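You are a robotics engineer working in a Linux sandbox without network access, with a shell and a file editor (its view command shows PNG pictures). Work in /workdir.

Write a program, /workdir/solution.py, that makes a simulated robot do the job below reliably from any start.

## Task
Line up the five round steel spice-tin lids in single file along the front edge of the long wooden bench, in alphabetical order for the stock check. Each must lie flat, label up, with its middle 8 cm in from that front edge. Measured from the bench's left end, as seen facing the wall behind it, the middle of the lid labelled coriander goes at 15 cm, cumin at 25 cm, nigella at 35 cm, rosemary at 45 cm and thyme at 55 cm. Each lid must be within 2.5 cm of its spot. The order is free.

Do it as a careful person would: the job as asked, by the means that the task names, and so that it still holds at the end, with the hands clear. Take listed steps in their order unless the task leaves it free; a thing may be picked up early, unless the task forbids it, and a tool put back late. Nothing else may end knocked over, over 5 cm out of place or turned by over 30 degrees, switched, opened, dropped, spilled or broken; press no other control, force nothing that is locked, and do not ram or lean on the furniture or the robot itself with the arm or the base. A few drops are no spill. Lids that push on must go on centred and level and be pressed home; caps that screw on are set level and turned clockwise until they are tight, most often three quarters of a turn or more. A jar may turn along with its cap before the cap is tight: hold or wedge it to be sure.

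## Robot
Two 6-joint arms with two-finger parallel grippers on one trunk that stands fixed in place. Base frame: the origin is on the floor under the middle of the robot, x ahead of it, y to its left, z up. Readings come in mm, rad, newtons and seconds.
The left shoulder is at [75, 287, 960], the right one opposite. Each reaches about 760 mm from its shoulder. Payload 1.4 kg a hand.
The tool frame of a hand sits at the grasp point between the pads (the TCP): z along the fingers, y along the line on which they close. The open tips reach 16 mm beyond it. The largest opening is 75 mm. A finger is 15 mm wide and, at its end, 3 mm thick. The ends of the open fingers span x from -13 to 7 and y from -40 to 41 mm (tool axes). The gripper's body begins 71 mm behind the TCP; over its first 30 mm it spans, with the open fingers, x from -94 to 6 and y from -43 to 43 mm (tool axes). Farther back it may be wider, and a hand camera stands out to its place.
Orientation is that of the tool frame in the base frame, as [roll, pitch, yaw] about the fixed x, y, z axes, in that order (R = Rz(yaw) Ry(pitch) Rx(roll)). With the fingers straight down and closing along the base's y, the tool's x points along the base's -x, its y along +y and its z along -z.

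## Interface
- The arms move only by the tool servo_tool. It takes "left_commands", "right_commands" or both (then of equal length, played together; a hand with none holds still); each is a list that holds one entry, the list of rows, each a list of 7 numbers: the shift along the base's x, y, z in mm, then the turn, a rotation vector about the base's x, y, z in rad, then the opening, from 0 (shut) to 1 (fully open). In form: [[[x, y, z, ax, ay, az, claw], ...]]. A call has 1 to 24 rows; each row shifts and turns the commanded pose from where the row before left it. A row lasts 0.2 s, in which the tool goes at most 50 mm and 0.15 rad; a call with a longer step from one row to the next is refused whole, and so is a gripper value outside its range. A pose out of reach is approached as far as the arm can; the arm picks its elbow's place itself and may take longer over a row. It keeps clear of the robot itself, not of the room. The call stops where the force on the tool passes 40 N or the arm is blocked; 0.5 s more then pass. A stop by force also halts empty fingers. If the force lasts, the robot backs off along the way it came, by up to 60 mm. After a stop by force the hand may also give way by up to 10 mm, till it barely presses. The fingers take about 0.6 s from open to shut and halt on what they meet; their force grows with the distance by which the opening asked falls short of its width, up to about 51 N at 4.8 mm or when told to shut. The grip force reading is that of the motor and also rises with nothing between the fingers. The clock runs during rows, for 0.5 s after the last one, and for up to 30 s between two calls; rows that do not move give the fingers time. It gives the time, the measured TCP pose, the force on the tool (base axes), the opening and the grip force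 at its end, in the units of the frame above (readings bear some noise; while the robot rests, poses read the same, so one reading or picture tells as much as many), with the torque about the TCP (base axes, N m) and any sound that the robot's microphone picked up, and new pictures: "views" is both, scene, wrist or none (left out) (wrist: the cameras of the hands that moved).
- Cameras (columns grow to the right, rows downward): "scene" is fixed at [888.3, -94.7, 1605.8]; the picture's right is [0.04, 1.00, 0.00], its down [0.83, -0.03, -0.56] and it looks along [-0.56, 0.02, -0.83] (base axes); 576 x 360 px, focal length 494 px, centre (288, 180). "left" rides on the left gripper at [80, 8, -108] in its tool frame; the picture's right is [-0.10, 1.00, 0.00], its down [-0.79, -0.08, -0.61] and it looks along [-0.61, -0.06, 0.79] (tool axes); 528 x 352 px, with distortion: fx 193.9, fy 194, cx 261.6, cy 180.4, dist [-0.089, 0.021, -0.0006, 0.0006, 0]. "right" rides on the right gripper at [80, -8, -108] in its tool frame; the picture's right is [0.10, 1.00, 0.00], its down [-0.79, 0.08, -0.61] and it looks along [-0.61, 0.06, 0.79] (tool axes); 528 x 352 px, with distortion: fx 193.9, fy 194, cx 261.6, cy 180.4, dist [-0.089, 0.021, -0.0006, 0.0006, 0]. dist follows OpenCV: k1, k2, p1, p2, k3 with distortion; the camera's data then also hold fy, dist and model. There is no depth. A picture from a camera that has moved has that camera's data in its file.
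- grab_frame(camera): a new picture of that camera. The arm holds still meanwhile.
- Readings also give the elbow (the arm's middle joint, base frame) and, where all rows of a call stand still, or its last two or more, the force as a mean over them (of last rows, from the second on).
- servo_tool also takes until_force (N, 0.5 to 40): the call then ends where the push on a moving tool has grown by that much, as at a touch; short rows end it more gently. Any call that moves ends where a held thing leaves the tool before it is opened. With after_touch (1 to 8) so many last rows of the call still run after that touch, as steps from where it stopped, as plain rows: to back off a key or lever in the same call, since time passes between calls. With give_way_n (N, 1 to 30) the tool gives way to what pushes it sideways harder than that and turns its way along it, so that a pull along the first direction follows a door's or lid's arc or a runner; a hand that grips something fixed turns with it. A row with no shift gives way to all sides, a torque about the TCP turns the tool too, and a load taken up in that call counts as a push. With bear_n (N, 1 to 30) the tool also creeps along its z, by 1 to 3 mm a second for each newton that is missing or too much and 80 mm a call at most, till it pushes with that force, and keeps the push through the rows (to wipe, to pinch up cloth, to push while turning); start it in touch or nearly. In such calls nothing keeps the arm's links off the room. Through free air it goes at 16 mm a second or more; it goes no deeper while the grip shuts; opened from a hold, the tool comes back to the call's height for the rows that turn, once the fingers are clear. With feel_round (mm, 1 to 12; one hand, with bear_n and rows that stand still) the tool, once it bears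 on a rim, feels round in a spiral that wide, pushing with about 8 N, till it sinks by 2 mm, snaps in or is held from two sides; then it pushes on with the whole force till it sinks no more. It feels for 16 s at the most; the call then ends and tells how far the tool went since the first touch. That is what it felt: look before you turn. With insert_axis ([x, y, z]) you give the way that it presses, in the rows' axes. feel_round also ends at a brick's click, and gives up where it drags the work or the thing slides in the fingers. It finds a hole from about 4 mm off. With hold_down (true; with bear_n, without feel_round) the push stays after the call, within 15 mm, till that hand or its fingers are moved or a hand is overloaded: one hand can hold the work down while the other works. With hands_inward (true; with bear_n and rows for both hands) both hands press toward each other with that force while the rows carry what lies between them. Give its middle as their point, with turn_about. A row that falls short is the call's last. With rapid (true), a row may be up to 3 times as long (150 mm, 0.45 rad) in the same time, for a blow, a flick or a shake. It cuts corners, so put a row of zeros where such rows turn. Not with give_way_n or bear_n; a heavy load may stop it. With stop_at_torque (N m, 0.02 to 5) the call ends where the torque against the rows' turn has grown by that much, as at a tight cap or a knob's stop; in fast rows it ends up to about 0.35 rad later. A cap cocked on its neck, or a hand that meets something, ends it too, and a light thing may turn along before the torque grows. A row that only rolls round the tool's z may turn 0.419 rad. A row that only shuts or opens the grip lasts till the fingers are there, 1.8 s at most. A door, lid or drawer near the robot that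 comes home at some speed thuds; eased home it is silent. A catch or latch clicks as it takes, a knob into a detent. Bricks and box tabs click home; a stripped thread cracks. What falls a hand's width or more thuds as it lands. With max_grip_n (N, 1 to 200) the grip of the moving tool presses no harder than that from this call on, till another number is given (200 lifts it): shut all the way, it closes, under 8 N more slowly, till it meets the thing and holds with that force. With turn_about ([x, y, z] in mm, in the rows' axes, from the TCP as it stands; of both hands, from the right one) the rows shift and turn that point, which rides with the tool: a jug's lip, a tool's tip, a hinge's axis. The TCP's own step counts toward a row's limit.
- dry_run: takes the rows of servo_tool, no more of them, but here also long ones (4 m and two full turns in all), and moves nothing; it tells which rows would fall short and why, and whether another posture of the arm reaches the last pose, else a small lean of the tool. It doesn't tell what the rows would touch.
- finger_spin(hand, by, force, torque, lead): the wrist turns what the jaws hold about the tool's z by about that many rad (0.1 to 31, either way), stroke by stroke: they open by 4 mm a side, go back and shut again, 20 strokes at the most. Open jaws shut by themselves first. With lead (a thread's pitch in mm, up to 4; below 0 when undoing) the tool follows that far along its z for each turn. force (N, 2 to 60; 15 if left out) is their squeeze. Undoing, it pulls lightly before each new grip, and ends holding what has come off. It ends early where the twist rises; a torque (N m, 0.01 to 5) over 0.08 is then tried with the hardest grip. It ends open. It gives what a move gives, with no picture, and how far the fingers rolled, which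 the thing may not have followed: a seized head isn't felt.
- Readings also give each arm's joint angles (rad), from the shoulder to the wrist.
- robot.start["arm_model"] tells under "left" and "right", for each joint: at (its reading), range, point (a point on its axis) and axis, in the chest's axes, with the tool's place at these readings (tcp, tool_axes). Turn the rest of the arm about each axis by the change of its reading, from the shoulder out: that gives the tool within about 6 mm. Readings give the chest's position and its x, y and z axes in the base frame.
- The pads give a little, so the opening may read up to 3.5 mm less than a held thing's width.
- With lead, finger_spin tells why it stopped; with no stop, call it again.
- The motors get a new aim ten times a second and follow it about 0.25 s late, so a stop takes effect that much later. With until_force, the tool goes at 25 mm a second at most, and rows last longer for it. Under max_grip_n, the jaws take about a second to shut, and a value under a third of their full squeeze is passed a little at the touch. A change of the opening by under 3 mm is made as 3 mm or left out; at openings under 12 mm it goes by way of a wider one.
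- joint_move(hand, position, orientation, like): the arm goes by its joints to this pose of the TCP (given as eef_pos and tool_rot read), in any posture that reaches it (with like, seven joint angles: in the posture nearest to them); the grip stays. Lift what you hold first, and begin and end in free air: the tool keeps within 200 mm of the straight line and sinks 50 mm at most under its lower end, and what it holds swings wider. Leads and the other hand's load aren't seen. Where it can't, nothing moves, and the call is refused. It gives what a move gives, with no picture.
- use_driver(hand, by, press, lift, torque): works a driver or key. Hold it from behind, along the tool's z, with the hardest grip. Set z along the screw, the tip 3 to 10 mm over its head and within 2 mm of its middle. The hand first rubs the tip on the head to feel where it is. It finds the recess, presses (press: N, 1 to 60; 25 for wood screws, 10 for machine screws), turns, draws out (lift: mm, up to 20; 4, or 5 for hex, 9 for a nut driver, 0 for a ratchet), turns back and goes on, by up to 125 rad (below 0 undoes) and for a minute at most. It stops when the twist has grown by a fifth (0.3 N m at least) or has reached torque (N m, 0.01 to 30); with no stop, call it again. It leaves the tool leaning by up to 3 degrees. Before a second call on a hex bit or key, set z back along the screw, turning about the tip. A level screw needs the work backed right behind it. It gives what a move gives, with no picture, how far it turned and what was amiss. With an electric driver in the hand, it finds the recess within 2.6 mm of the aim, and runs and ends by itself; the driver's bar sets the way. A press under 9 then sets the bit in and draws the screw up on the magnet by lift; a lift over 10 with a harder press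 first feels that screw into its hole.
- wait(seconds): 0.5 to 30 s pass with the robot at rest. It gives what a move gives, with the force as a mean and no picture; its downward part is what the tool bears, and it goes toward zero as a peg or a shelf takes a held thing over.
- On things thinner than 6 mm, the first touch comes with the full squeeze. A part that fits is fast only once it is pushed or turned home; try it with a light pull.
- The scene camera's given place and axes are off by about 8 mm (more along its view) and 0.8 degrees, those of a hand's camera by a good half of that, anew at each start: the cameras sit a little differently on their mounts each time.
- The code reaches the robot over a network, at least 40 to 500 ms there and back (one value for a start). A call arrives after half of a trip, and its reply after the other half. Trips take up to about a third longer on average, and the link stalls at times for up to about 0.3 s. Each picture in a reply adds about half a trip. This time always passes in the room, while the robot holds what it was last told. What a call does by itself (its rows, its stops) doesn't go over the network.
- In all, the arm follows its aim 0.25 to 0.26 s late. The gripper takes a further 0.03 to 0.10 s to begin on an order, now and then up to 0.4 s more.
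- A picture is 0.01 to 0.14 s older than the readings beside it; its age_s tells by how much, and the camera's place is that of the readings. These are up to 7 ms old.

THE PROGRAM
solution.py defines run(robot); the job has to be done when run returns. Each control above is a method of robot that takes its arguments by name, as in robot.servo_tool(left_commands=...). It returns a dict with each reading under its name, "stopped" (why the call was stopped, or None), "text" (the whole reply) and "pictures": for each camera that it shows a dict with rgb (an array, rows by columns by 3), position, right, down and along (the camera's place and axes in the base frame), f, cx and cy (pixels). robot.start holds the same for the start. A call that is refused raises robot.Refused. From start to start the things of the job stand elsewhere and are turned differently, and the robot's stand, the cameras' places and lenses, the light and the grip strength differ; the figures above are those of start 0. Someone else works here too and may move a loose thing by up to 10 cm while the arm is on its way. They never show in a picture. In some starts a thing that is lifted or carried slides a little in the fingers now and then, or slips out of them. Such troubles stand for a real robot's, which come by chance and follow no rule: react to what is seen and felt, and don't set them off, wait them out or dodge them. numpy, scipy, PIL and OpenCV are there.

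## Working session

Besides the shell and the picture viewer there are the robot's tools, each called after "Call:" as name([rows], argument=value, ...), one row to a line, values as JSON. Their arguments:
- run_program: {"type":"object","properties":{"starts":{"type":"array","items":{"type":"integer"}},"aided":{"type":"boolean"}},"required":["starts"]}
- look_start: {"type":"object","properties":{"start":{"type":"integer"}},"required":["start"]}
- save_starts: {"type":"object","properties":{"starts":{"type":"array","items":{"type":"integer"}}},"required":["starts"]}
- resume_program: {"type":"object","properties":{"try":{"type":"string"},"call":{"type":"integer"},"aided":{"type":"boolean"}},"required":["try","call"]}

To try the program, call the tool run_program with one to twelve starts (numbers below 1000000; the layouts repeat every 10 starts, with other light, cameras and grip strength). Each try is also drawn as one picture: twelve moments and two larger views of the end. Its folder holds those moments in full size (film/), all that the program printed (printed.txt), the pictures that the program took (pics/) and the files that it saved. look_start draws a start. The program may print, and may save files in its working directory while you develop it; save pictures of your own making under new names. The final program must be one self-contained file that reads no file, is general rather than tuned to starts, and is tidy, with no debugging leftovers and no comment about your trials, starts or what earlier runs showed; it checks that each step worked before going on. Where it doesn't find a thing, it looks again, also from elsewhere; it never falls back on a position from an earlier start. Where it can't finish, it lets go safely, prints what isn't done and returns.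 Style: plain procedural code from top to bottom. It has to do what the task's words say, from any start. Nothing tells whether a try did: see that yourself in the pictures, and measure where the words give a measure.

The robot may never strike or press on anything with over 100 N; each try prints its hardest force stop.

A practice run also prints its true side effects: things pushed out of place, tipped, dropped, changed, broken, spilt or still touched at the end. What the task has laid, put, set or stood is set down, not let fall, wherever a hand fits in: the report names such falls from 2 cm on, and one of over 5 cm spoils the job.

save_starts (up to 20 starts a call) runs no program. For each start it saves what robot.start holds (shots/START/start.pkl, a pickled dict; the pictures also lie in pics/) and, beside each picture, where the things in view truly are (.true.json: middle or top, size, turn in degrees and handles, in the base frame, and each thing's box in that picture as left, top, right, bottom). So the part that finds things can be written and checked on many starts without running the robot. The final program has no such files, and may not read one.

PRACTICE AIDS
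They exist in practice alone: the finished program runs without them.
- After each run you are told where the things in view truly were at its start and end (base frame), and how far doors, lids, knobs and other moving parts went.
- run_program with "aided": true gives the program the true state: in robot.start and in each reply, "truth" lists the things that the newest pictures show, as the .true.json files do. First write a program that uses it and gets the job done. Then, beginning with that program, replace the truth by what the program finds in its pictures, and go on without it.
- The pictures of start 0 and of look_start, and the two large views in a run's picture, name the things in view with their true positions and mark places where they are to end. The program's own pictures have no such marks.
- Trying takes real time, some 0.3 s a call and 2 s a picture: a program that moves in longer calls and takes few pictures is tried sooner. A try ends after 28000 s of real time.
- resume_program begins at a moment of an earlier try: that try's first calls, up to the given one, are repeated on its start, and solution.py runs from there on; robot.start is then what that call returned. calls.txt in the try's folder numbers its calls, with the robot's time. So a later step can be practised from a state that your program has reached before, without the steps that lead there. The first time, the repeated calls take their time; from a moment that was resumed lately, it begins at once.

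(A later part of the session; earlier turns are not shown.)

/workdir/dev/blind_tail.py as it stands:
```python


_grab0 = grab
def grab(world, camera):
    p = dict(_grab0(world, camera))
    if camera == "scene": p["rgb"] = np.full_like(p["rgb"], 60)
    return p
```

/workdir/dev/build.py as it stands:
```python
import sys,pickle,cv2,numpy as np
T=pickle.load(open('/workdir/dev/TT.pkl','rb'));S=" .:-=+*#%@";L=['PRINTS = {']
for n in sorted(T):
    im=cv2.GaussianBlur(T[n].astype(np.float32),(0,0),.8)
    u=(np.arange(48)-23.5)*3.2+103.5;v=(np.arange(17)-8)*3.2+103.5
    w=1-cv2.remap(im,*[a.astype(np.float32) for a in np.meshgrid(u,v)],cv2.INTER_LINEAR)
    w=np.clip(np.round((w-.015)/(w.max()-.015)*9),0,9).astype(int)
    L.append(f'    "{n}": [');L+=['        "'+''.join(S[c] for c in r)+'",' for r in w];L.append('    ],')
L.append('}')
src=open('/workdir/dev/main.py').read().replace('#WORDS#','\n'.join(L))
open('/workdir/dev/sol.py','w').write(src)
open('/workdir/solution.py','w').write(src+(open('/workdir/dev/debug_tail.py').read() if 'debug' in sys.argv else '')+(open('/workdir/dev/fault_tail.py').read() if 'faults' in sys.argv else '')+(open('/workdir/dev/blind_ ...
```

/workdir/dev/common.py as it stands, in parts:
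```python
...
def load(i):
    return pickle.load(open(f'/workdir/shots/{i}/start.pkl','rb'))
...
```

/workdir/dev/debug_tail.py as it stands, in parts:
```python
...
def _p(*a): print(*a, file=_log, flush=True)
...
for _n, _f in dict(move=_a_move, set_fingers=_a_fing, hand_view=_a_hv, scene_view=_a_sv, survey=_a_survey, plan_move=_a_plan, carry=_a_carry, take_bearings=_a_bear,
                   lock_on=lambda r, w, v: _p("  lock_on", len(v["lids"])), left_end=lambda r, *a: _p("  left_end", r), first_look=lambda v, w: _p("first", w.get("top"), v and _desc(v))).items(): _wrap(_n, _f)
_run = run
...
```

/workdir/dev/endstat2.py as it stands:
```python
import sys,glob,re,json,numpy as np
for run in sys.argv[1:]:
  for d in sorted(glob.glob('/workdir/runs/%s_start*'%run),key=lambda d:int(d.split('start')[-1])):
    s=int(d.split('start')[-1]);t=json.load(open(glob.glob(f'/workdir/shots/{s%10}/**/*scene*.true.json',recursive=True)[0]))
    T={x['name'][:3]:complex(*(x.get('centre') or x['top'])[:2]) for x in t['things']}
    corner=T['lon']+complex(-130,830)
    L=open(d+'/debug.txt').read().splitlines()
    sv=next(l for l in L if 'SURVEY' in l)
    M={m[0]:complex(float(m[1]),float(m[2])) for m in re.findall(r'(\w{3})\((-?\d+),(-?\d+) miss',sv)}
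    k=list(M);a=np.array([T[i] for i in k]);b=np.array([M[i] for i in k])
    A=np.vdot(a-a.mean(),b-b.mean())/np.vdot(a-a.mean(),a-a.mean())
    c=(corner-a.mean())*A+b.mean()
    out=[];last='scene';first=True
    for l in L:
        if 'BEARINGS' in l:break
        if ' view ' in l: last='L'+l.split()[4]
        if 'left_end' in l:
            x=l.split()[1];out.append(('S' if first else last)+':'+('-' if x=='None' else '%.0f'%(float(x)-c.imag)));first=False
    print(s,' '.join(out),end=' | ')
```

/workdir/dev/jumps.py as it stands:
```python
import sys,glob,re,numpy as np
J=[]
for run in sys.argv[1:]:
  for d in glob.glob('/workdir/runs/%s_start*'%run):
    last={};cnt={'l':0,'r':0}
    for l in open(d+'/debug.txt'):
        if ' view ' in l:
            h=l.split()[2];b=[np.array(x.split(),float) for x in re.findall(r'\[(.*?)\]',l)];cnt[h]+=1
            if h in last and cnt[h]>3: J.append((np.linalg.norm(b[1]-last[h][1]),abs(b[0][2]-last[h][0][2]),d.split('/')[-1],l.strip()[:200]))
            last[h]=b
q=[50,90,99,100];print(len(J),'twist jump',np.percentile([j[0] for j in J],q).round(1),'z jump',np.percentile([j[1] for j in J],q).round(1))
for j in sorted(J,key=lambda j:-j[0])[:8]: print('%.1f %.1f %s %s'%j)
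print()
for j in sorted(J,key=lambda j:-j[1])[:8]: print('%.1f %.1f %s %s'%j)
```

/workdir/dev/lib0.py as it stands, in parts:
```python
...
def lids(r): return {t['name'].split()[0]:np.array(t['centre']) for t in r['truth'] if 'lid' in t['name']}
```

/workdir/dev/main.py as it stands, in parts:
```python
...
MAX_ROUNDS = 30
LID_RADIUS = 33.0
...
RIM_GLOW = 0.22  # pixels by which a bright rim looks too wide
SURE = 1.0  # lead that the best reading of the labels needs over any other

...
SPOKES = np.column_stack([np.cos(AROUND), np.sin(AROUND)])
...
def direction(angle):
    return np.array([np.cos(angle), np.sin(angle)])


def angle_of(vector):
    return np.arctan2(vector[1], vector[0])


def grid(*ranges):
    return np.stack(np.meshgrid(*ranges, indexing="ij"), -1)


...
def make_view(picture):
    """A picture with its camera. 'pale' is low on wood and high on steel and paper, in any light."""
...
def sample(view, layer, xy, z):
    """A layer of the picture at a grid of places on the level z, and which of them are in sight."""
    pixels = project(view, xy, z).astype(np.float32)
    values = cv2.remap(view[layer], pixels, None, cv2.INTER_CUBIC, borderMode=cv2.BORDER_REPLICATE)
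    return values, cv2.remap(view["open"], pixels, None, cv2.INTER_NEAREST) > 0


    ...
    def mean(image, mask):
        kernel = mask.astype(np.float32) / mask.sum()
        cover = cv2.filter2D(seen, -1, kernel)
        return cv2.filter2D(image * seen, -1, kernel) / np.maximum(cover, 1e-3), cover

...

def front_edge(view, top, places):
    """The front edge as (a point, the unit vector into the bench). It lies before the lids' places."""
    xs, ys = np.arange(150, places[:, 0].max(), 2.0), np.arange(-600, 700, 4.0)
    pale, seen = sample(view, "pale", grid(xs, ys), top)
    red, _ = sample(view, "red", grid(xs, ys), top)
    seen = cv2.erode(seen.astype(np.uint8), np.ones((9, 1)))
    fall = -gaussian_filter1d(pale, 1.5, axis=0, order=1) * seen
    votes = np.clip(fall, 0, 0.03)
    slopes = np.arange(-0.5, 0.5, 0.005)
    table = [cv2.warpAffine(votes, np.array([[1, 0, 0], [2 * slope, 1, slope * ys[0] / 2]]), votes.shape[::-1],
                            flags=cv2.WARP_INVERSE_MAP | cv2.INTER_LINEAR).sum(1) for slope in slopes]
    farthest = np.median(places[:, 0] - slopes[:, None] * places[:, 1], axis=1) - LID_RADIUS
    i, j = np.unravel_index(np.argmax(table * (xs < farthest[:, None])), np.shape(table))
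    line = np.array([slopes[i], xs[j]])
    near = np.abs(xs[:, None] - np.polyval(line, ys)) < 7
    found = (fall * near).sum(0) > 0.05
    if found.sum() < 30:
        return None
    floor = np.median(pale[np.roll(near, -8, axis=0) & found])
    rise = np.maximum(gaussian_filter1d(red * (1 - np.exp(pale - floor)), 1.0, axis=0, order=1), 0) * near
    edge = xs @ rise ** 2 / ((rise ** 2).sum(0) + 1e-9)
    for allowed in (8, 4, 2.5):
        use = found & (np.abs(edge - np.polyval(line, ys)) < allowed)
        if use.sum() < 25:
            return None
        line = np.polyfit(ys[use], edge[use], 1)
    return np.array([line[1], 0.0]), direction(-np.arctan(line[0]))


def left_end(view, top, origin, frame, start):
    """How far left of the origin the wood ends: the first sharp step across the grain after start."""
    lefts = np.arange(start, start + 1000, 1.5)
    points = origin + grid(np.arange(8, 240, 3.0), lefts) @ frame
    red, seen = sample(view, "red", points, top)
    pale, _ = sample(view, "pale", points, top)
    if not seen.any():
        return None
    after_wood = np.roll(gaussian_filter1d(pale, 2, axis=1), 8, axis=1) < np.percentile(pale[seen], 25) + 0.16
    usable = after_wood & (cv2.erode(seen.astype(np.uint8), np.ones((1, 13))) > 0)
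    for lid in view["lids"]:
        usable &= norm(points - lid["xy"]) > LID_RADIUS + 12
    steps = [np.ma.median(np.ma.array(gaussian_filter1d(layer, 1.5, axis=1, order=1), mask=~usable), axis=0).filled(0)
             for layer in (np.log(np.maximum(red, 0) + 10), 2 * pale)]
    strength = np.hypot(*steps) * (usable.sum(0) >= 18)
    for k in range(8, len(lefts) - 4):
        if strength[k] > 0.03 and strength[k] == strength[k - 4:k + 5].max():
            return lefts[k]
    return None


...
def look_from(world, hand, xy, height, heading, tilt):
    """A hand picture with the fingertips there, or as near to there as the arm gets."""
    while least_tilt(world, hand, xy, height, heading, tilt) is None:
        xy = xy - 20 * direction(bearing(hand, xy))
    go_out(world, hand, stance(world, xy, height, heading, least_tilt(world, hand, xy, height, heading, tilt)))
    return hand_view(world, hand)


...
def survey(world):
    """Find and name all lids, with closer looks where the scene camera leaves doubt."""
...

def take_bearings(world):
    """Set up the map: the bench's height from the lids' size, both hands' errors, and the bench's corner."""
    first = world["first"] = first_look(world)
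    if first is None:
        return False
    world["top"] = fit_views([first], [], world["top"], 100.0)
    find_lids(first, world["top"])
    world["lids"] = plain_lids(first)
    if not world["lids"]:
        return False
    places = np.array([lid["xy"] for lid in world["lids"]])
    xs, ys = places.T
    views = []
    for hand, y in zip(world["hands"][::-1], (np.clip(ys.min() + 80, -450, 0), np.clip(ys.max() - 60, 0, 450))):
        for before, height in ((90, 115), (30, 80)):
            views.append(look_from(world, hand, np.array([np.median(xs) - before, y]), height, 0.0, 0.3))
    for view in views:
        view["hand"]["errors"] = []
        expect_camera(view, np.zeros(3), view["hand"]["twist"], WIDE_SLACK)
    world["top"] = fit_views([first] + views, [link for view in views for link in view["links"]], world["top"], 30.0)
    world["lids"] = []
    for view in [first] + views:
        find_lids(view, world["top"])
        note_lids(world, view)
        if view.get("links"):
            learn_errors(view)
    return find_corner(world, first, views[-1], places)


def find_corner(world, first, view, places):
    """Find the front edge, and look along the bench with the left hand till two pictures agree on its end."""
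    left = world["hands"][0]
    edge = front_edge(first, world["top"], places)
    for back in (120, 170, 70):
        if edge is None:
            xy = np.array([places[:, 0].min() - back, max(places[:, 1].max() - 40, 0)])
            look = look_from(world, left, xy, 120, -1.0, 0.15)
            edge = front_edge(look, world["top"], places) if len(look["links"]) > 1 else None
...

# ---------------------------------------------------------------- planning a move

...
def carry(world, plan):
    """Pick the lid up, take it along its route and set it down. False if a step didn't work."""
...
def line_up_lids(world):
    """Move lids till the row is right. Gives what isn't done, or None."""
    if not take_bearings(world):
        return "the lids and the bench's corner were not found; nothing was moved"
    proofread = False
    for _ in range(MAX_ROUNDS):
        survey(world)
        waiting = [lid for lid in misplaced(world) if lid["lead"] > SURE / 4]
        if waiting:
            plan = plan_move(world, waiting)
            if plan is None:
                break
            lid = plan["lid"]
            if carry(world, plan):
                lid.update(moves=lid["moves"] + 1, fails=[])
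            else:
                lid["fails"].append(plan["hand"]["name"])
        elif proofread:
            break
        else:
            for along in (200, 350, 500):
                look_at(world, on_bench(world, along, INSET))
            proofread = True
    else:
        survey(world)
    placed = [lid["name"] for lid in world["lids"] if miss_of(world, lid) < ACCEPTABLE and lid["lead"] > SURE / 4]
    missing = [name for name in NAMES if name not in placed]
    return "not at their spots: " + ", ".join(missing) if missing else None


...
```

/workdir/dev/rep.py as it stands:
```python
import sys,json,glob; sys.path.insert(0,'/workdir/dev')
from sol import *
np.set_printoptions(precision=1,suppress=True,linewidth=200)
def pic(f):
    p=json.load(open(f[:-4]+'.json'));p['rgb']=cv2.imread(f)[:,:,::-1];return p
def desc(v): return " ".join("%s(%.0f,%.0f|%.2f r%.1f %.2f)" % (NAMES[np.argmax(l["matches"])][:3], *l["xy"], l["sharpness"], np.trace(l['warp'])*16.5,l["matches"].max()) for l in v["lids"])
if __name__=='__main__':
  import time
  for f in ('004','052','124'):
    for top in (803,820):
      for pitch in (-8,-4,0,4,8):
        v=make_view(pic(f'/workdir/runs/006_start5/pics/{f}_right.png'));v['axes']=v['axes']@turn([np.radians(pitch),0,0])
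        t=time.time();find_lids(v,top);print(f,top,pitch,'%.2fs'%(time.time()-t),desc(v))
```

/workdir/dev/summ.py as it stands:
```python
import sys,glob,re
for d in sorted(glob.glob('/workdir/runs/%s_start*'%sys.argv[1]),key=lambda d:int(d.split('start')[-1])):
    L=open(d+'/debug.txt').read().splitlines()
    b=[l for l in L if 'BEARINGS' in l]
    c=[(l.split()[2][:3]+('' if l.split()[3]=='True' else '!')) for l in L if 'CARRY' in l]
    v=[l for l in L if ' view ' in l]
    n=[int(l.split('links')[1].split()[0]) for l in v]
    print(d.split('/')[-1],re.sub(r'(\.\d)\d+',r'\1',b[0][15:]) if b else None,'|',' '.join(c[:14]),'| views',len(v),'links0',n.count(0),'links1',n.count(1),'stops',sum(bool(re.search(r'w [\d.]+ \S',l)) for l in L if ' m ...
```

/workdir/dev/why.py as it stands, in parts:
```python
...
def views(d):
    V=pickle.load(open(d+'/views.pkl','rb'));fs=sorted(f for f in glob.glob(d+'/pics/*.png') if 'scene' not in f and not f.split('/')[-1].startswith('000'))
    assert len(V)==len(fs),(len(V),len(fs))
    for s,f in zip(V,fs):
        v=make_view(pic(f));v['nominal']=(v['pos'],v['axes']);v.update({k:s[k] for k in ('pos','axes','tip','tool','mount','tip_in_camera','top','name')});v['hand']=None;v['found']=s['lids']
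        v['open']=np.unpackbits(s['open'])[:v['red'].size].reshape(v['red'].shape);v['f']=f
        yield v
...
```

```bash
cd /workdir; python3 - <<'E'
p='dev/main.py';s=open(p).read()
def R(a,b):
    global s
    assert s.count(a)==1,(a,s.count(a))
    s=s.replace(a,b)
i=s.index('def front_edge(');j=s.index('def left_end(')
s=s[:i]+'''def front_edge(view, top, places):
    """The front edge's x to the right and left of the robot: a straight rim of the wood before the lids.

    None if there is none, or if the camera is outside it and may take the bench's front face for its top.
    """
    xs, ys = np.arange(150, places[:, 0].max(), 2.0), np.arange(-600, 700, 4.0)
    pale, seen = sample(view, "pale", grid(xs, ys), top)
    red, _ = sample(view, "red", grid(xs, ys), top)
    around, in_sight = sample(view, "pale", places[:, None] + SPOKES * (LID_RADIUS + 22), top)
    if not in_sight.any():
        return None
    wood = cv2.blur(pale, (1, 11)) < np.median(around[in_sight]) + WOOD_SPREAD
    seen = cv2.erode(seen.astype(np.uint8), np.ones((9, 1)))
    fall = -gaussian_filter1d(pale, 1.5, axis=0, order=1) * seen * np.roll(wood, -10, axis=0)
    votes = np.clip(fall, 0, 0.03)
    slopes = np.arange(-0.5, 0.5, 0.005)
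    table = [cv2.warpAffine(votes, np.array([[1, 0, 0], [2 * slope, 1, slope * ys[0] / 2]]), votes.shape[::-1],
                            flags=cv2.WARP_INVERSE_MAP | cv2.INTER_LINEAR).sum(1) for slope in slopes]
    farthest = np.median(places[:, 0] - slopes[:, None] * places[:, 1], axis=1) - LID_RADIUS
    i, j = np.unravel_index(np.argmax(table * (xs < farthest[:, None])), np.shape(table))
    line = np.array([slopes[i], xs[j]])
    near = np.abs(xs[:, None] - np.polyval(line, ys)) < 7
    found = (fall * near).sum(0) > 0.05
    if found.sum() < 30 or np.polyval(line, view["pos"][1]) - view["pos"][0] > 0.1 * (view["pos"][2] - top):
        return None
    floor = np.median(pale[np.roll(near, -8, axis=0) & found])
    rise = np.maximum(gaussian_filter1d(red * (1 - np.exp(pale - floor)), 1.0, axis=0, order=1), 0) * near
    edge = xs @ rise ** 2 / ((rise ** 2).sum(0) + 1e-9)
    for allowed in (8, 4, 2.5):
        use = found & (np.abs(edge - np.polyval(line, ys)) < allowed)
        if use.sum() < 25:
            return None
        line = np.polyfit(ys[use], edge[use], 1)
    return np.polyval(line, [-EDGE_SPAN / 2, EDGE_SPAN / 2])


'''+s[j:]
R('''SURE = 1.0  #''','''WOOD_SPREAD = 0.14  # how much paler than around the lids the wood may be elsewhere
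EDGE_SPAN = 500.0  # length over which two pictures have to agree on the front edge
SURE = 1.0  #''')
i=s.index('def find_corner(');j=s.index('# ---------------------------------------------------------------- planning a move')
s=s[:i]+s[j:]
R('''def take_bearings(world):''','''def agreed(found, view, measure):
    """Add a picture's measure to those found before; gives their mean once enough of them agree.

    One picture is never enough, and one that is tied to the map by fewer than two lids counts half.
    """
    if measure is None:
        return None
    found += [measure] * (1 if "links" in view and len(view["links"]) < 2 else 2)
    group = [other for other in found if np.max(np.abs(other - measure)) < 14]
    return np.mean(group, axis=0) if len(group) > 2 else None


def find_front_edge(world, places):
    """Look along the front edge till the pictures agree on it: a point on it and its frame, or None."""
    found = []
    agreed(found, world["first"], front_edge(world["first"], world["top"], places))
    for hand, back in itertools.product(world["hands"], (70, 20, 110)):
        side = np.sign(hand["base"][1])
        xy = np.array([places[:, 0].min() - back, side * max(np.max(side * places[:, 1]) - 40, 0)])
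        view = look_from(world, hand, xy, 120, -side, 0.15)
        xs = agreed(found, view, front_edge(view, world["top"], places))
        if xs is not None:
            angle = np.arctan2(xs[0] - xs[1], EDGE_SPAN)
            return np.array([xs.mean(), 0.0]), np.array([direction(angle), direction(angle + np.pi / 2)])
    return None


def find_corner(world, view, places):
    """Find the front edge, then look toward the left end till the pictures agree on that too."""
    edge = find_front_edge(world, places)
    if edge is None:
        return False
    origin, frame = edge
    start = np.median((places - origin) @ frame[1])
    found = []
    agreed(found, world["first"], left_end(world["first"], world["top"], origin, frame, start))
    end = agreed(found, view, left_end(view, world["top"], origin, frame, start))
    for shift in (0, 120, 240, 60, 180, 300):
        if end is None:
            aside = np.clip(found[-1] - 220 + shift / 4 if found else start + 150 + shift, 100, 600)
            view = look_from(world, world["hands"][0], origin + [100, aside] @ frame, 110, angle_of(frame[0]), 0.25)
            end = agreed(found, view, left_end(view, world["top"], origin, frame, start))
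    if end is not None:
        world.update(corner=origin + end * frame[1], frame=frame)
    return end is not None


def take_bearings(world):''')
R('''    return find_corner(world, first, views[-1], places)
''','''    return find_corner(world, views[-1], places)
''')
open(p,'w').write(s)
p='dev/debug_tail.py';s=open(p).read()
R('''left_end=lambda r, *a: _p("  left_end", r),''','''left_end=lambda r, *a: _p("  left_end", r), front_edge=lambda r, *a: _p("  front_edge", r),''')
open(p,'w').write(s)
E
python3 dev/build.py debug
cat > dev/scene4.py <<'E'
import sys; sys.path.insert(0,'/workdir/dev')
from scene3 import *
R=pickle.load(open('/workdir/dev/scenes.pkl','rb'))
def getview(r):
    v=make_view(pic(r['f']));v.update(pos=r['pos'],axes=r['axes'],lids=r['lids']);return v
if __name__=='__main__':
 for sol.WOOD_SPREAD in map(float,sys.argv[1:]):
  E=[];print('spread',sol.WOOD_SPREAD)
  for s,r in R.items():
    v=getview(r);e=front_edge(v,r['top'],np.array([l['xy'] for l in v['lids']]))
    t=r['corner'].real+(r['corner'].imag-np.array([-250,250]))*np.tan(np.angle(r['A']))
    if e is not None:E.append(e-t)
    if e is None or np.abs(e-t).max()>10: print(s,r['pos'].round()[:2],None if e is None else e-t,end=' | ')
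  print(len(R),np.percentile(np.abs(E),[50,90,95],axis=0).T)
E
python3 dev/scene4.py 0.14 0.1 0.07
```

```text
spread 0.14
22 [169. 544.] None | 32 [ 68. 535.] None | 36 [ 380. -561.] [-3.2 29.9] | 1052 [1109. -109.] [-10.3  -9.9] | 1093 [1100.   26.] [ -7.7 -10.2] | 1097 [1081. -168.] [-10.7  -4.3] | 1107 [ 17. 551.] None | 1115 [152. 628.] None | 1122 [1176.  254.] [ -8.2 -11.2] | 209 [[2.7 5.8 6.5]
 [3.4 6.3 7.6]]
spread 0.1
22 [169. 544.] None | 32 [ 68. 535.] None | 36 [ 380. -561.] [-3.2 29.9] | 1052 [1109. -109.] [-10.3  -9.9] | 1093 [1100.   26.] [ -7.8 -10.3] | 1097 [1081. -168.] [-10.7  -4.3] | 1107 [ 17. 551.] None | 1115 [152. 628.] None | 1122 [1176.  254.] [ -8.2 -11.2] | 209 [[2.7 5.8 6.6]
 [3.3 6.5 7.5]]
spread 0.07
22 [169. 544.] None | 32 [ 68. 535.] None | 36 [ 380. -561.] [-3.2 29.9] | 1052 [1109. -109.] [-10.3 -10. ] | 1093 [1100.   26.] [ -7.8 -10.3] | 1097 [1081. -168.] [-10.7  -4.3] | 1107 [ 17. 551.] None | 1115 [152. 628.] None | 1122 [1176.  254.] [ -8.1 -11.2] | 209 [[2.8 5.9 6.7]
 [3.3 6.5 7.6]]
```

```bash
cd /workdir; python3 - <<'E'
p='dev/main.py';s=open(p).read()
def R(a,b):
    global s
    assert s.count(a)==1,(a,s.count(a))
    s=s.replace(a,b)
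R('WOOD_SPREAD = 0.14','WOOD_SPREAD = 0.12')
R('''    proofread = False
    for _ in range(MAX_ROUNDS):
        survey(world)
''','''    proofread, expected = False, 0
    for _ in range(MAX_ROUNDS):
        survey(world)
        if len(world["lids"]) < expected:
            print("A lid is missing after it was set down; nothing more is moved.")
            break
''')
R('''            if carry(world, plan):
                lid.update(moves=lid["moves"] + 1, fails=[])
            else:
                lid["fails"].append(plan["hand"]["name"])
''','''            if carry(world, plan):
                lid.update(moves=lid["moves"] + 1, fails=[])
                expected = len(world["lids"])
            else:
                lid["fails"].append(plan["hand"]["name"])
                expected = 0
''')
open(p,'w').write(s)
E
python3 dev/build.py debug; python3 -c "import ast;ast.parse(open('solution.py').read())"
```

```text
(no output)
```

Call:
run_program(starts=[36,32,1109,1107,1115,1122,1052,1047,1112,1024,1103,1118])

```text
start 36: the program ran to its end; ended at 299 s after 114 calls; force stops 0; side effects: none; picture: runs/022_start36/film.png
truly, at the start (base frame, mm): coriander tin lid middle [580.0, 55.0, 827.0], turned 180.0 degrees; long bench top [530.0, -450.0, 820.0], turned 180.0 degrees; cumin tin lid middle [620.0, 165.0, 827.0], turned 180.0 degrees; nigella tin lid middle [580.0, -115.0, 827.0], turned 180.0 degrees; rosemary tin lid middle [640.0, -30.0, 827.0], turned 180.0 degrees; thyme tin lid middle [590.0, -235.0, 827.0], turned 180.0 degrees
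truly, at the end (base frame, mm): coriander tin lid middle [479.0, 236.0, 827.0], turned -166.0 degrees; long bench top [530.0, -450.0, 820.0], turned 180.0 degrees; cumin tin lid middle [481.0, 135.0, 827.0], turned 177.0 degrees; nigella tin lid middle [484.0, 33.0, 827.0], turned -160.0 degrees; rosemary tin lid middle [481.0, -68.0, 827.0], turned -171.0 degrees; thyme tin lid middle [482.0, -164.0, 827.0], turned -170.0 degrees
Done: all five lids lie at their spots.

start 32: the program ran to its end; ended at 297 s after 129 calls; force stops 0; side effects: none; picture: runs/022_start32/film.png
truly, at the start (base frame, mm): coriander tin lid middle [580.0, 155.0, 827.0], turned 180.0 degrees; long bench top [530.0, -450.0, 820.0], turned 180.0 degrees; cumin tin lid middle [620.0, 265.0, 827.0], turned 180.0 degrees; nigella tin lid middle [580.0, -15.0, 827.0], turned 180.0 degrees; rosemary tin lid middle [640.0, 70.0, 827.0], turned 180.0 degrees; thyme tin lid middle [590.0, -135.0, 827.0], turned 180.0 degrees
truly, at the end (base frame, mm): coriander tin lid middle [479.0, 226.0, 827.0], turned -173.0 degrees; long bench top [530.0, -450.0, 820.0], turned 180.0 degrees; cumin tin lid middle [482.0, 129.0, 827.0], turned 161.0 degrees; nigella tin lid middle [481.0, 32.0, 827.0], turned -170.0 degrees; rosemary tin lid middle [482.0, -69.0, 827.0], turned 156.0 degrees; thyme tin lid middle [481.0, -169.0, 827.0], turned 180.0 degrees
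Done: all five lids lie at their spots.

start 1109: the program ran to its end; ended at 312 s after 123 calls; force stops 0; side effects: none; picture: runs/022_start1109/film.png
truly, at the start (base frame, mm): coriander tin lid middle [530.0, -7.0, 827.0], turned 180.0 degrees; long bench top [480.0, -400.0, 820.0], turned 180.0 degrees; cumin tin lid middle [570.0, 103.0, 827.0], turned 180.0 degrees; nigella tin lid middle [530.0, -177.0, 827.0], turned 180.0 degrees; rosemary tin lid middle [590.0, -92.0, 827.0], turned 180.0 degrees; thyme tin lid middle [540.0, -297.0, 827.0], turned 180.0 degrees
truly, at the end (base frame, mm): coriander tin lid middle [433.0, 274.0, 827.0], turned -150.0 degrees; long bench top [480.0, -400.0, 820.0], turned 180.0 degrees; cumin tin lid middle [432.0, 177.0, 827.0], turned -177.0 degrees; nigella tin lid middle [431.0, 77.0, 827.0], turned -149.0 degrees; rosemary tin lid middle [427.0, -24.0, 827.0], turned -164.0 degrees; thyme tin lid middle [427.0, -121.0, 827.0], turned -155.0 degrees
Done: all five lids lie at their spots.

start 1107: the program ran to its end; ended at 317 s after 118 calls; force stops 0; side effects: none; picture: runs/022_start1107/film.png
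truly, at the start (base frame, mm): coriander tin lid middle [530.0, 270.0, 827.0], turned 180.0 degrees; long bench top [480.0, -400.0, 820.0], turned 180.0 degrees; cumin tin lid middle [570.0, 380.0, 827.0], turned 180.0 degrees; nigella tin lid middle [530.0, 100.0, 827.0], turned 180.0 degrees; rosemary tin lid middle [590.0, 185.0, 827.0], turned 180.0 degrees; thyme tin lid middle [540.0, -20.0, 827.0], turned 180.0 degrees
truly, at the end (base frame, mm): coriander tin lid middle [431.0, 279.0, 827.0], turned -180.0 degrees; long bench top [480.0, -400.0, 820.0], turned 180.0 degrees; cumin tin lid middle [433.0, 177.0, 827.0], turned 152.0 degrees; nigella tin lid middle [433.0, 80.0, 827.0], turned 171.0 degrees; rosemary tin lid middle [434.0, -23.0, 827.0], turned 152.0 degrees; thyme tin lid middle [430.0, -118.0, 827.0], turned 176.0 degrees
Done: all five lids lie at their spots.

start 1115: the program ran to its end; ended at 318 s after 114 calls; force stops 0; side effects: none; picture: runs/022_start1115/film.png
truly, at the start (base frame, mm): coriander tin lid middle [530.0, 237.0, 827.0], turned 180.0 degrees; long bench top [480.0, -400.0, 820.0], turned 180.0 degrees; cumin tin lid middle [570.0, 347.0, 827.0], turned 180.0 degrees; nigella tin lid middle [530.0, 67.0, 827.0], turned 180.0 degrees; rosemary tin lid middle [590.0, 152.0, 827.0], turned 180.0 degrees; thyme tin lid middle [540.0, -53.0, 827.0], turned 180.0 degrees
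truly, at the end (base frame, mm): coriander tin lid middle [432.0, 275.0, 827.0], turned -176.0 degrees; long bench top [480.0, -400.0, 820.0], turned 180.0 degrees; cumin tin lid middle [435.0, 175.0, 827.0], turned 156.0 degrees; nigella tin lid middle [438.0, 73.0, 827.0], turned 168.0 degrees; rosemary tin lid middle [435.0, -27.0, 827.0], turned 155.0 degrees; thyme tin lid middle [433.0, -120.0, 827.0], turned 179.0 degrees
Done: all five lids lie at their spots.

start 1122: the program ran to its end; ended at 286 s after 116 calls; force stops 0; side effects: none; picture: runs/022_start1122/film.png
truly, at the start (base frame, mm): coriander tin lid middle [580.0, 155.0, 827.0], turned 180.0 degrees; long bench top [530.0, -450.0, 820.0], turned 180.0 degrees; cumin tin lid middle [620.0, 265.0, 827.0], turned 180.0 degrees; nigella tin lid middle [580.0, -15.0, 827.0], turned 180.0 degrees; rosemary tin lid middle [640.0, 70.0, 827.0], turned 180.0 degrees; thyme tin lid middle [590.0, -135.0, 827.0], turned 180.0 degrees
truly, at the end (base frame, mm): coriander tin lid middle [477.0, 230.0, 827.0], turned -173.0 degrees; long bench top [530.0, -450.0, 820.0], turned 180.0 degrees; cumin tin lid middle [478.0, 133.0, 827.0], turned 161.0 degrees; nigella tin lid middle [480.0, 29.0, 827.0], turned -170.0 degrees; rosemary tin lid middle [480.0, -68.0, 827.0], turned 158.0 degrees; thyme tin lid middle [478.0, -173.0, 827.0], turned 180.0 degrees
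Done: all five lids lie at their spots.

start 1052: the program ran to its end; ended at 366 s after 130 calls; force stops 0; side effects: none; picture: runs/022_start1052/film.png
truly, at the start (base frame, mm): coriander tin lid middle [580.0, 155.0, 827.0], turned 180.0 degrees; long bench top [530.0, -450.0, 820.0], turned 180.0 degrees; cumin tin lid middle [620.0, 265.0, 827.0], turned 180.0 degrees; nigella tin lid middle [580.0, -15.0, 827.0], turned 180.0 degrees; rosemary tin lid middle [640.0, 70.0, 827.0], turned 180.0 degrees; thyme tin lid middle [590.0, -135.0, 827.0], turned 180.0 degrees
truly, at the end (base frame, mm): coriander tin lid middle [481.0, 227.0, 827.0], turned -174.0 degrees; long bench top [530.0, -450.0, 820.0], turned 180.0 degrees; cumin tin lid middle [478.0, 129.0, 827.0], turned 162.0 degrees; nigella tin lid middle [478.0, 30.0, 827.0], turned 180.0 degrees; rosemary tin lid middle [480.0, -70.0, 827.0], turned 160.0 degrees; thyme tin lid middle [478.0, -173.0, 827.0], turned 179.0 degrees
Done: all five lids lie at their spots.

start 1047: the program ran to its end; ended at 280 s after 111 calls; force stops 0; side effects: none; picture: runs/022_start1047/film.png
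truly, at the start (base frame, mm): coriander tin lid middle [530.0, 270.0, 827.0], turned 180.0 degrees; long bench top [480.0, -400.0, 820.0], turned 180.0 degrees; cumin tin lid middle [570.0, 380.0, 827.0], turned 180.0 degrees; nigella tin lid middle [530.0, 100.0, 827.0], turned 180.0 degrees; rosemary tin lid middle [590.0, 185.0, 827.0], turned 180.0 degrees; thyme tin lid middle [540.0, -20.0, 827.0], turned 180.0 degrees
truly, at the end (base frame, mm): coriander tin lid middle [432.0, 276.0, 827.0], turned 180.0 degrees; long bench top [480.0, -400.0, 820.0], turned 180.0 degrees; cumin tin lid middle [433.0, 177.0, 827.0], turned 153.0 degrees; nigella tin lid middle [431.0, 76.0, 827.0], turned 172.0 degrees; rosemary tin lid middle [432.0, -24.0, 827.0], turned 151.0 degrees; thyme tin lid middle [429.0, -119.0, 827.0], turned 176.0 degrees
Done: all five lids lie at their spots.

start 1112: the program ran to its end; ended at 303 s after 112 calls; force stops 0; side effects: none; picture: runs/022_start1112/film.png
truly, at the start (base frame, mm): coriander tin lid middle [580.0, 155.0, 827.0], turned 180.0 degrees; long bench top [530.0, -450.0, 820.0], turned 180.0 degrees; cumin tin lid middle [620.0, 265.0, 827.0], turned 180.0 degrees; nigella tin lid middle [580.0, -15.0, 827.0], turned 180.0 degrees; rosemary tin lid middle [640.0, 70.0, 827.0], turned 180.0 degrees; thyme tin lid middle [590.0, -135.0, 827.0], turned 180.0 degrees
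truly, at the end (base frame, mm): coriander tin lid middle [488.0, 225.0, 827.0], turned -172.0 degrees; long bench top [530.0, -450.0, 820.0], turned 180.0 degrees; cumin tin lid middle [483.0, 129.0, 827.0], turned 162.0 degrees; nigella tin lid middle [483.0, 26.0, 827.0], turned -170.0 degrees; rosemary tin lid middle [485.0, -78.0, 827.0], turned 154.0 degrees; thyme tin lid middle [482.0, -173.0, 827.0], turned 179.0 degrees
Done: all five lids lie at their spots.

start 1024: the program ran to its end; ended at 305 s after 121 calls; force stops 0; side effects: none; picture: runs/022_start1024/film.png
truly, at the start (base frame, mm): coriander tin lid middle [530.0, -15.0, 827.0], turned 180.0 degrees; long bench top [480.0, -450.0, 820.0], turned 180.0 degrees; cumin tin lid middle [570.0, 95.0, 827.0], turned 180.0 degrees; nigella tin lid middle [530.0, -185.0, 827.0], turned 180.0 degrees; rosemary tin lid middle [590.0, -100.0, 827.0], turned 180.0 degrees; thyme tin lid middle [540.0, -305.0, 827.0], turned 180.0 degrees
truly, at the end (base frame, mm): coriander tin lid middle [429.0, 226.0, 827.0], turned -157.0 degrees; long bench top [480.0, -450.0, 820.0], turned 180.0 degrees; cumin tin lid middle [433.0, 129.0, 827.0], turned 173.0 degrees; nigella tin lid middle [435.0, 29.0, 827.0], turned -155.0 degrees; rosemary tin lid middle [435.0, -72.0, 827.0], turned -168.0 degrees; thyme tin lid middle [435.0, -172.0, 827.0], turned -160.0 degrees
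Done: all five lids lie at their spots.

start 1103: the program ran to its end; ended at 280 s after 114 calls; force stops 0; side effects: none; picture: runs/022_start1103/film.png
truly, at the start (base frame, mm): coriander tin lid middle [530.0, 193.0, 827.0], turned 180.0 degrees; long bench top [480.0, -400.0, 820.0], turned 180.0 degrees; cumin tin lid middle [570.0, 303.0, 827.0], turned 180.0 degrees; nigella tin lid middle [530.0, 23.0, 827.0], turned 180.0 degrees; rosemary tin lid middle [590.0, 108.0, 827.0], turned 180.0 degrees; thyme tin lid middle [540.0, -97.0, 827.0], turned 180.0 degrees
truly, at the end (base frame, mm): coriander tin lid middle [428.0, 282.0, 827.0], turned -170.0 degrees; long bench top [480.0, -400.0, 820.0], turned 180.0 degrees; cumin tin lid middle [430.0, 179.0, 827.0], turned 161.0 degrees; nigella tin lid middle [430.0, 81.0, 827.0], turned -180.0 degrees; rosemary tin lid middle [429.0, -18.0, 827.0], turned 159.0 degrees; thyme tin lid middle [429.0, -118.0, 827.0], turned -177.0 degrees
Done: all five lids lie at their spots.

start 1118: the program ran to its end; ended at 290 s after 111 calls; force stops 0; side effects: none; picture: runs/022_start1118/film.png
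truly, at the start (base frame, mm): coriander tin lid middle [530.0, -125.0, 827.0], turned 180.0 degrees; long bench top [480.0, -500.0, 820.0], turned 180.0 degrees; cumin tin lid middle [570.0, -15.0, 827.0], turned 180.0 degrees; nigella tin lid middle [530.0, -295.0, 827.0], turned 180.0 degrees; rosemary tin lid middle [590.0, -210.0, 827.0], turned 180.0 degrees; thyme tin lid middle [540.0, -415.0, 827.0], turned 180.0 degrees
truly, at the end (base frame, mm): coriander tin lid middle [428.0, 182.0, 827.0], turned -155.0 degrees; long bench top [480.0, -500.0, 820.0], turned 180.0 degrees; cumin tin lid middle [432.0, 81.0, 827.0], turned -163.0 degrees; nigella tin lid middle [432.0, -19.0, 827.0], turned -143.0 degrees; rosemary tin lid middle [431.0, -120.0, 827.0], turned -165.0 degrees; thyme tin lid middle [431.0, -223.0, 827.0], turned -154.0 degrees
Done: all five lids lie at their spots.
```

```bash
cd /workdir; python3 dev/summ.py 022; python3 dev/endstat2.py 022; echo; for d in runs/022_*; do echo $d $(awk '/BEARINGS/{exit} /view/{l=$5} /front_edge/{printf "L%s:%s%s%s ", l, $2,$3,$4}' $d/debug.txt | tr -s ' ') $(grep -c lock_on $d/debug.txt); done; python3 dev/jumps.py 022 014 | tail -15 | cut -c1-220
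```

```text
022_start32 True top 811.5 corner [403.7 379. ] angle -0.1 | cor thy nig cum ros | views 21 links0 0 links1 4 stops 0
022_start36 True top 816.1 corner [405.  384.2] angle 0.1 | thy nig cor cum ros | views 20 links0 0 links1 1 stops 0
022_start1024 True top 812.4 corner [349.1 382. ] angle 0.5 | cum nig thy ros cor | views 23 links0 0 links1 0 stops 0
022_start1047 True top 811.8 corner [359.6 428.9] angle -1.3 | cor nig thy ros cum | views 18 links0 0 links1 4 stops 0
022_start1052 True top 824.9 corner [406.3 380.5] angle -0.8 | cor thy nig! nig cum ros | views 21 links0 0 links1 3 stops 1
022_start1103 True top 812.5 corner [350.  432.4] angle 0.7 | cor thy nig cum ros | views 21 links0 0 links1 4 stops 0
022_start1107 True top 811.9 corner [352.1 432.1] angle -0.2 | cor nig thy ros cum | views 22 links0 0 links1 3 stops 0
022_start1109 True top 823.5 corner [348.9 423.9] angle 0.4 | cum nig thy cor ros | views 21 links0 0 links1 4 stops 0
022_start1112 True top 815.3 corner [404.7 374.7] angle 0.1 | cor thy nig cum ros | views 19 links0 0 links1 3 stops 0
022_start1115 True top 816.1 corner [348.6 432.5] angle 1.0 | cor nig thy cum ros | views 20 links0 0 links1 2 stops 0
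022_start1118 True top 816.5 corner [346.8 330.3] angle 1.1 | cum nig thy cor ros | views 21 links0 0 links1 2 stops 0
022_start1122 True top 820.4 corner [392.4 381.8] angle 0.4 | cor thy nig cum ros | views 18 links0 0 links1 3 stops 0
32 S:-43 L3:-2 L4:-2 | 36 S:7 L3:- L4:-1 | 1024 S:- L3:- L5:-4 L2:7 | 1047 S:-5 L3:1 | 1052 S:-2 L3:2 | 1103 S:- L3:2 L2:5 | 1107 S:132 L3:-2 L5:-0 | 1109 S:-4 L4:- L3:3 | 1112 S:-6 L4:2 | 1115 S:-6 L3:-0 | 1118 S:- L3:- L3:7 L3:5 | 1122 S:2 L4:0 | 
runs/022_start1024 L4:[354.8348.6] L3:[356.3352.4] 2
runs/022_start1047 L4:[339.1354.1] L3:[347.1356.4] 2
runs/022_start1052 L3:[390.8401.] L3:[403.1407.7] 2
runs/022_start1103 L4:[358.6352.3] L3:[360.1352.8] 2
runs/022_start1107 L4:None L4:[346.4350.4] L3:[351.5352.1] 2
runs/022_start1109 L4:[354.2350.2] L4:[354.5350.5] 2
runs/022_start1112 L4:[405.5407.2] L4:[408.402.9] 2
runs/022_start1115 L4:None L2:[360.9351.7] L3:[360.8352.] 2
runs/022_start1118 L4:[358.4347.] L3:[357.9349.8] 2
runs/022_start1122 L4:[393.9389.6] L4:[401.2397.3] 2
runs/022_start32 L3:None L4:[403.6402.2] L3:[401.2404.8] 2
runs/022_start36 L4:[401.8432.1] L4:[406.5404.1] L3:[406.3406.4] 2
2.4 2.8 022_start1112 295.0   view r links 5 shift [ 5.  -6.4 -3.9] twist [ 0.9  1.1 -2.7] tipcam [  3.4 -20.8 139.7] thy(488,-175|0.87 0.99 0.83) ros(492,-80|0.64 0.97 0.93) cor(492,227|0.20 0.87 0.86) cum(491,131|0.28 
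2.4 1.1 014_start32 149.9   view r links 2 shift [  2.  -10.9 -10.3] twist [-1.6  2.8 -1.2] tipcam [  4.5 -13.4 147.7] nig(581,-16|0.50 0.98 0.88) ros(642,68|0.24 0.97 0.95) ros(465,292|0.22 0.84 0.77)
2.4 5.4 022_start1103 82.3   view l links 2 shift [ 1.8 -0.6  3.9] twist [-0.4 -2.5 -2.1] tipcam [ -3.2 -19.9 133.8] cor(534,196|0.58 0.97 0.94) nig(536,24|0.45 0.93 0.83) thy(547,-96|0.35 0.94 0.91) cum(600,457|0.31 0.8
2.4 3.4 022_start1024 289.4   view l links 2 shift [ 2.1  2.2 -6.3] twist [-3.1 -0.6  0.7] tipcam [ -4.8 -14.4 138. ] cum(433,132|1.07 0.97 0.82) nig(436,32|0.75 0.93 0.88)
2.2 0.9 014_start32 154.5   view r links 1 shift [  2.4  -9.2 -11.2] twist [ 0.3  2.7 -2.4] tipcam [  4.5 -13.4 147.8] nig(581,-16|0.48 0.97 0.86)
2.1 0.4 022_start1107 309.1   view r links 3 shift [-2.5  1.7 -8.5] twist [ 0.7  0.9 -0.8] tipcam [ -6.2 -13.6 142. ] thy(425,-113|0.86 0.97 0.84) ros(431,-19|0.59 0.91 0.90) nig(431,82|0.38 0.83 0.79)

0.9 13.5 014_start36 441.4   view l links 1 shift [-6.3 -5.6 13.6] twist [-1.2 -0.8  0.1] tipcam [  1.5 -21.7 133.9] ros(645,-31|0.16 0.93 0.91)
1.3 11.7 014_start36 253.2   view l links 2 shift [-4.3 -6.5 10.3] twist [-0.5 -1.   0.2] tipcam [  1.4 -21.6 133.9] cor(586,55|0.20 0.96 0.94) ros(643,-32|0.16 0.85 0.82)
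1.9 10.4 014_start36 179.0   view l links 2 shift [ 0.8 -3.4 -1.4] twist [-1.8 -0.8  0.3] tipcam [  1.5 -21.6 134. ] cor(585,54|0.64 0.99 0.93) cum(625,164|0.76 0.98 0.84) ros(644,-31|0.32 0.98 0.94) nig(584,-116|0.30 0.
0.0 10.4 014_start36 308.1   view l links 0 shift [-4.3 -5.2  9.9] twist [-1.8 -0.   0.4] tipcam [  1.5 -21.7 133.9]
1.9 10.1 014_start36 265.8   view l links 2 shift [ 1.1 -3.5 -0. ] twist [-1.8 -0.2  0.4] tipcam [  1.5 -21.6 133.9] cor(585,54|0.57 0.96 0.92) cum(624,165|0.55 0.98 0.85)
1.5 8.7 022_start1115 310.5   view r links 4 shift [ 4.8 -6.8 -8.8] twist [ 0.4  5.8 -1.2] tipcam [  0.5 -19.6 139.3] thy(437,-110|0.91 1.00 0.83) ros(439,-18|0.63 0.96 0.93) cor(434,185|0.27 0.91 0.89) nig(430,284|0.19 
0.6 8.5 014_start36 359.7   view l links 2 shift [ 0.5 -3.2  0.2] twist [-1.7 -0.4  0. ] tipcam [  1.5 -21.7 133.9] cum(624,164|0.62 0.96 0.83) ros(645,-31|0.28 0.92 0.89)
0.2 8.4 014_start35 265.4   view r links 2 shift [  2.7  -7.3 -10.6] twist [ 0.8  5.3 -0.5] tipcam [  2.  -19.1 140.5] thy(434,-106|0.91 0.96 0.80) ros(433,-7|0.62 0.92 0.90)
```

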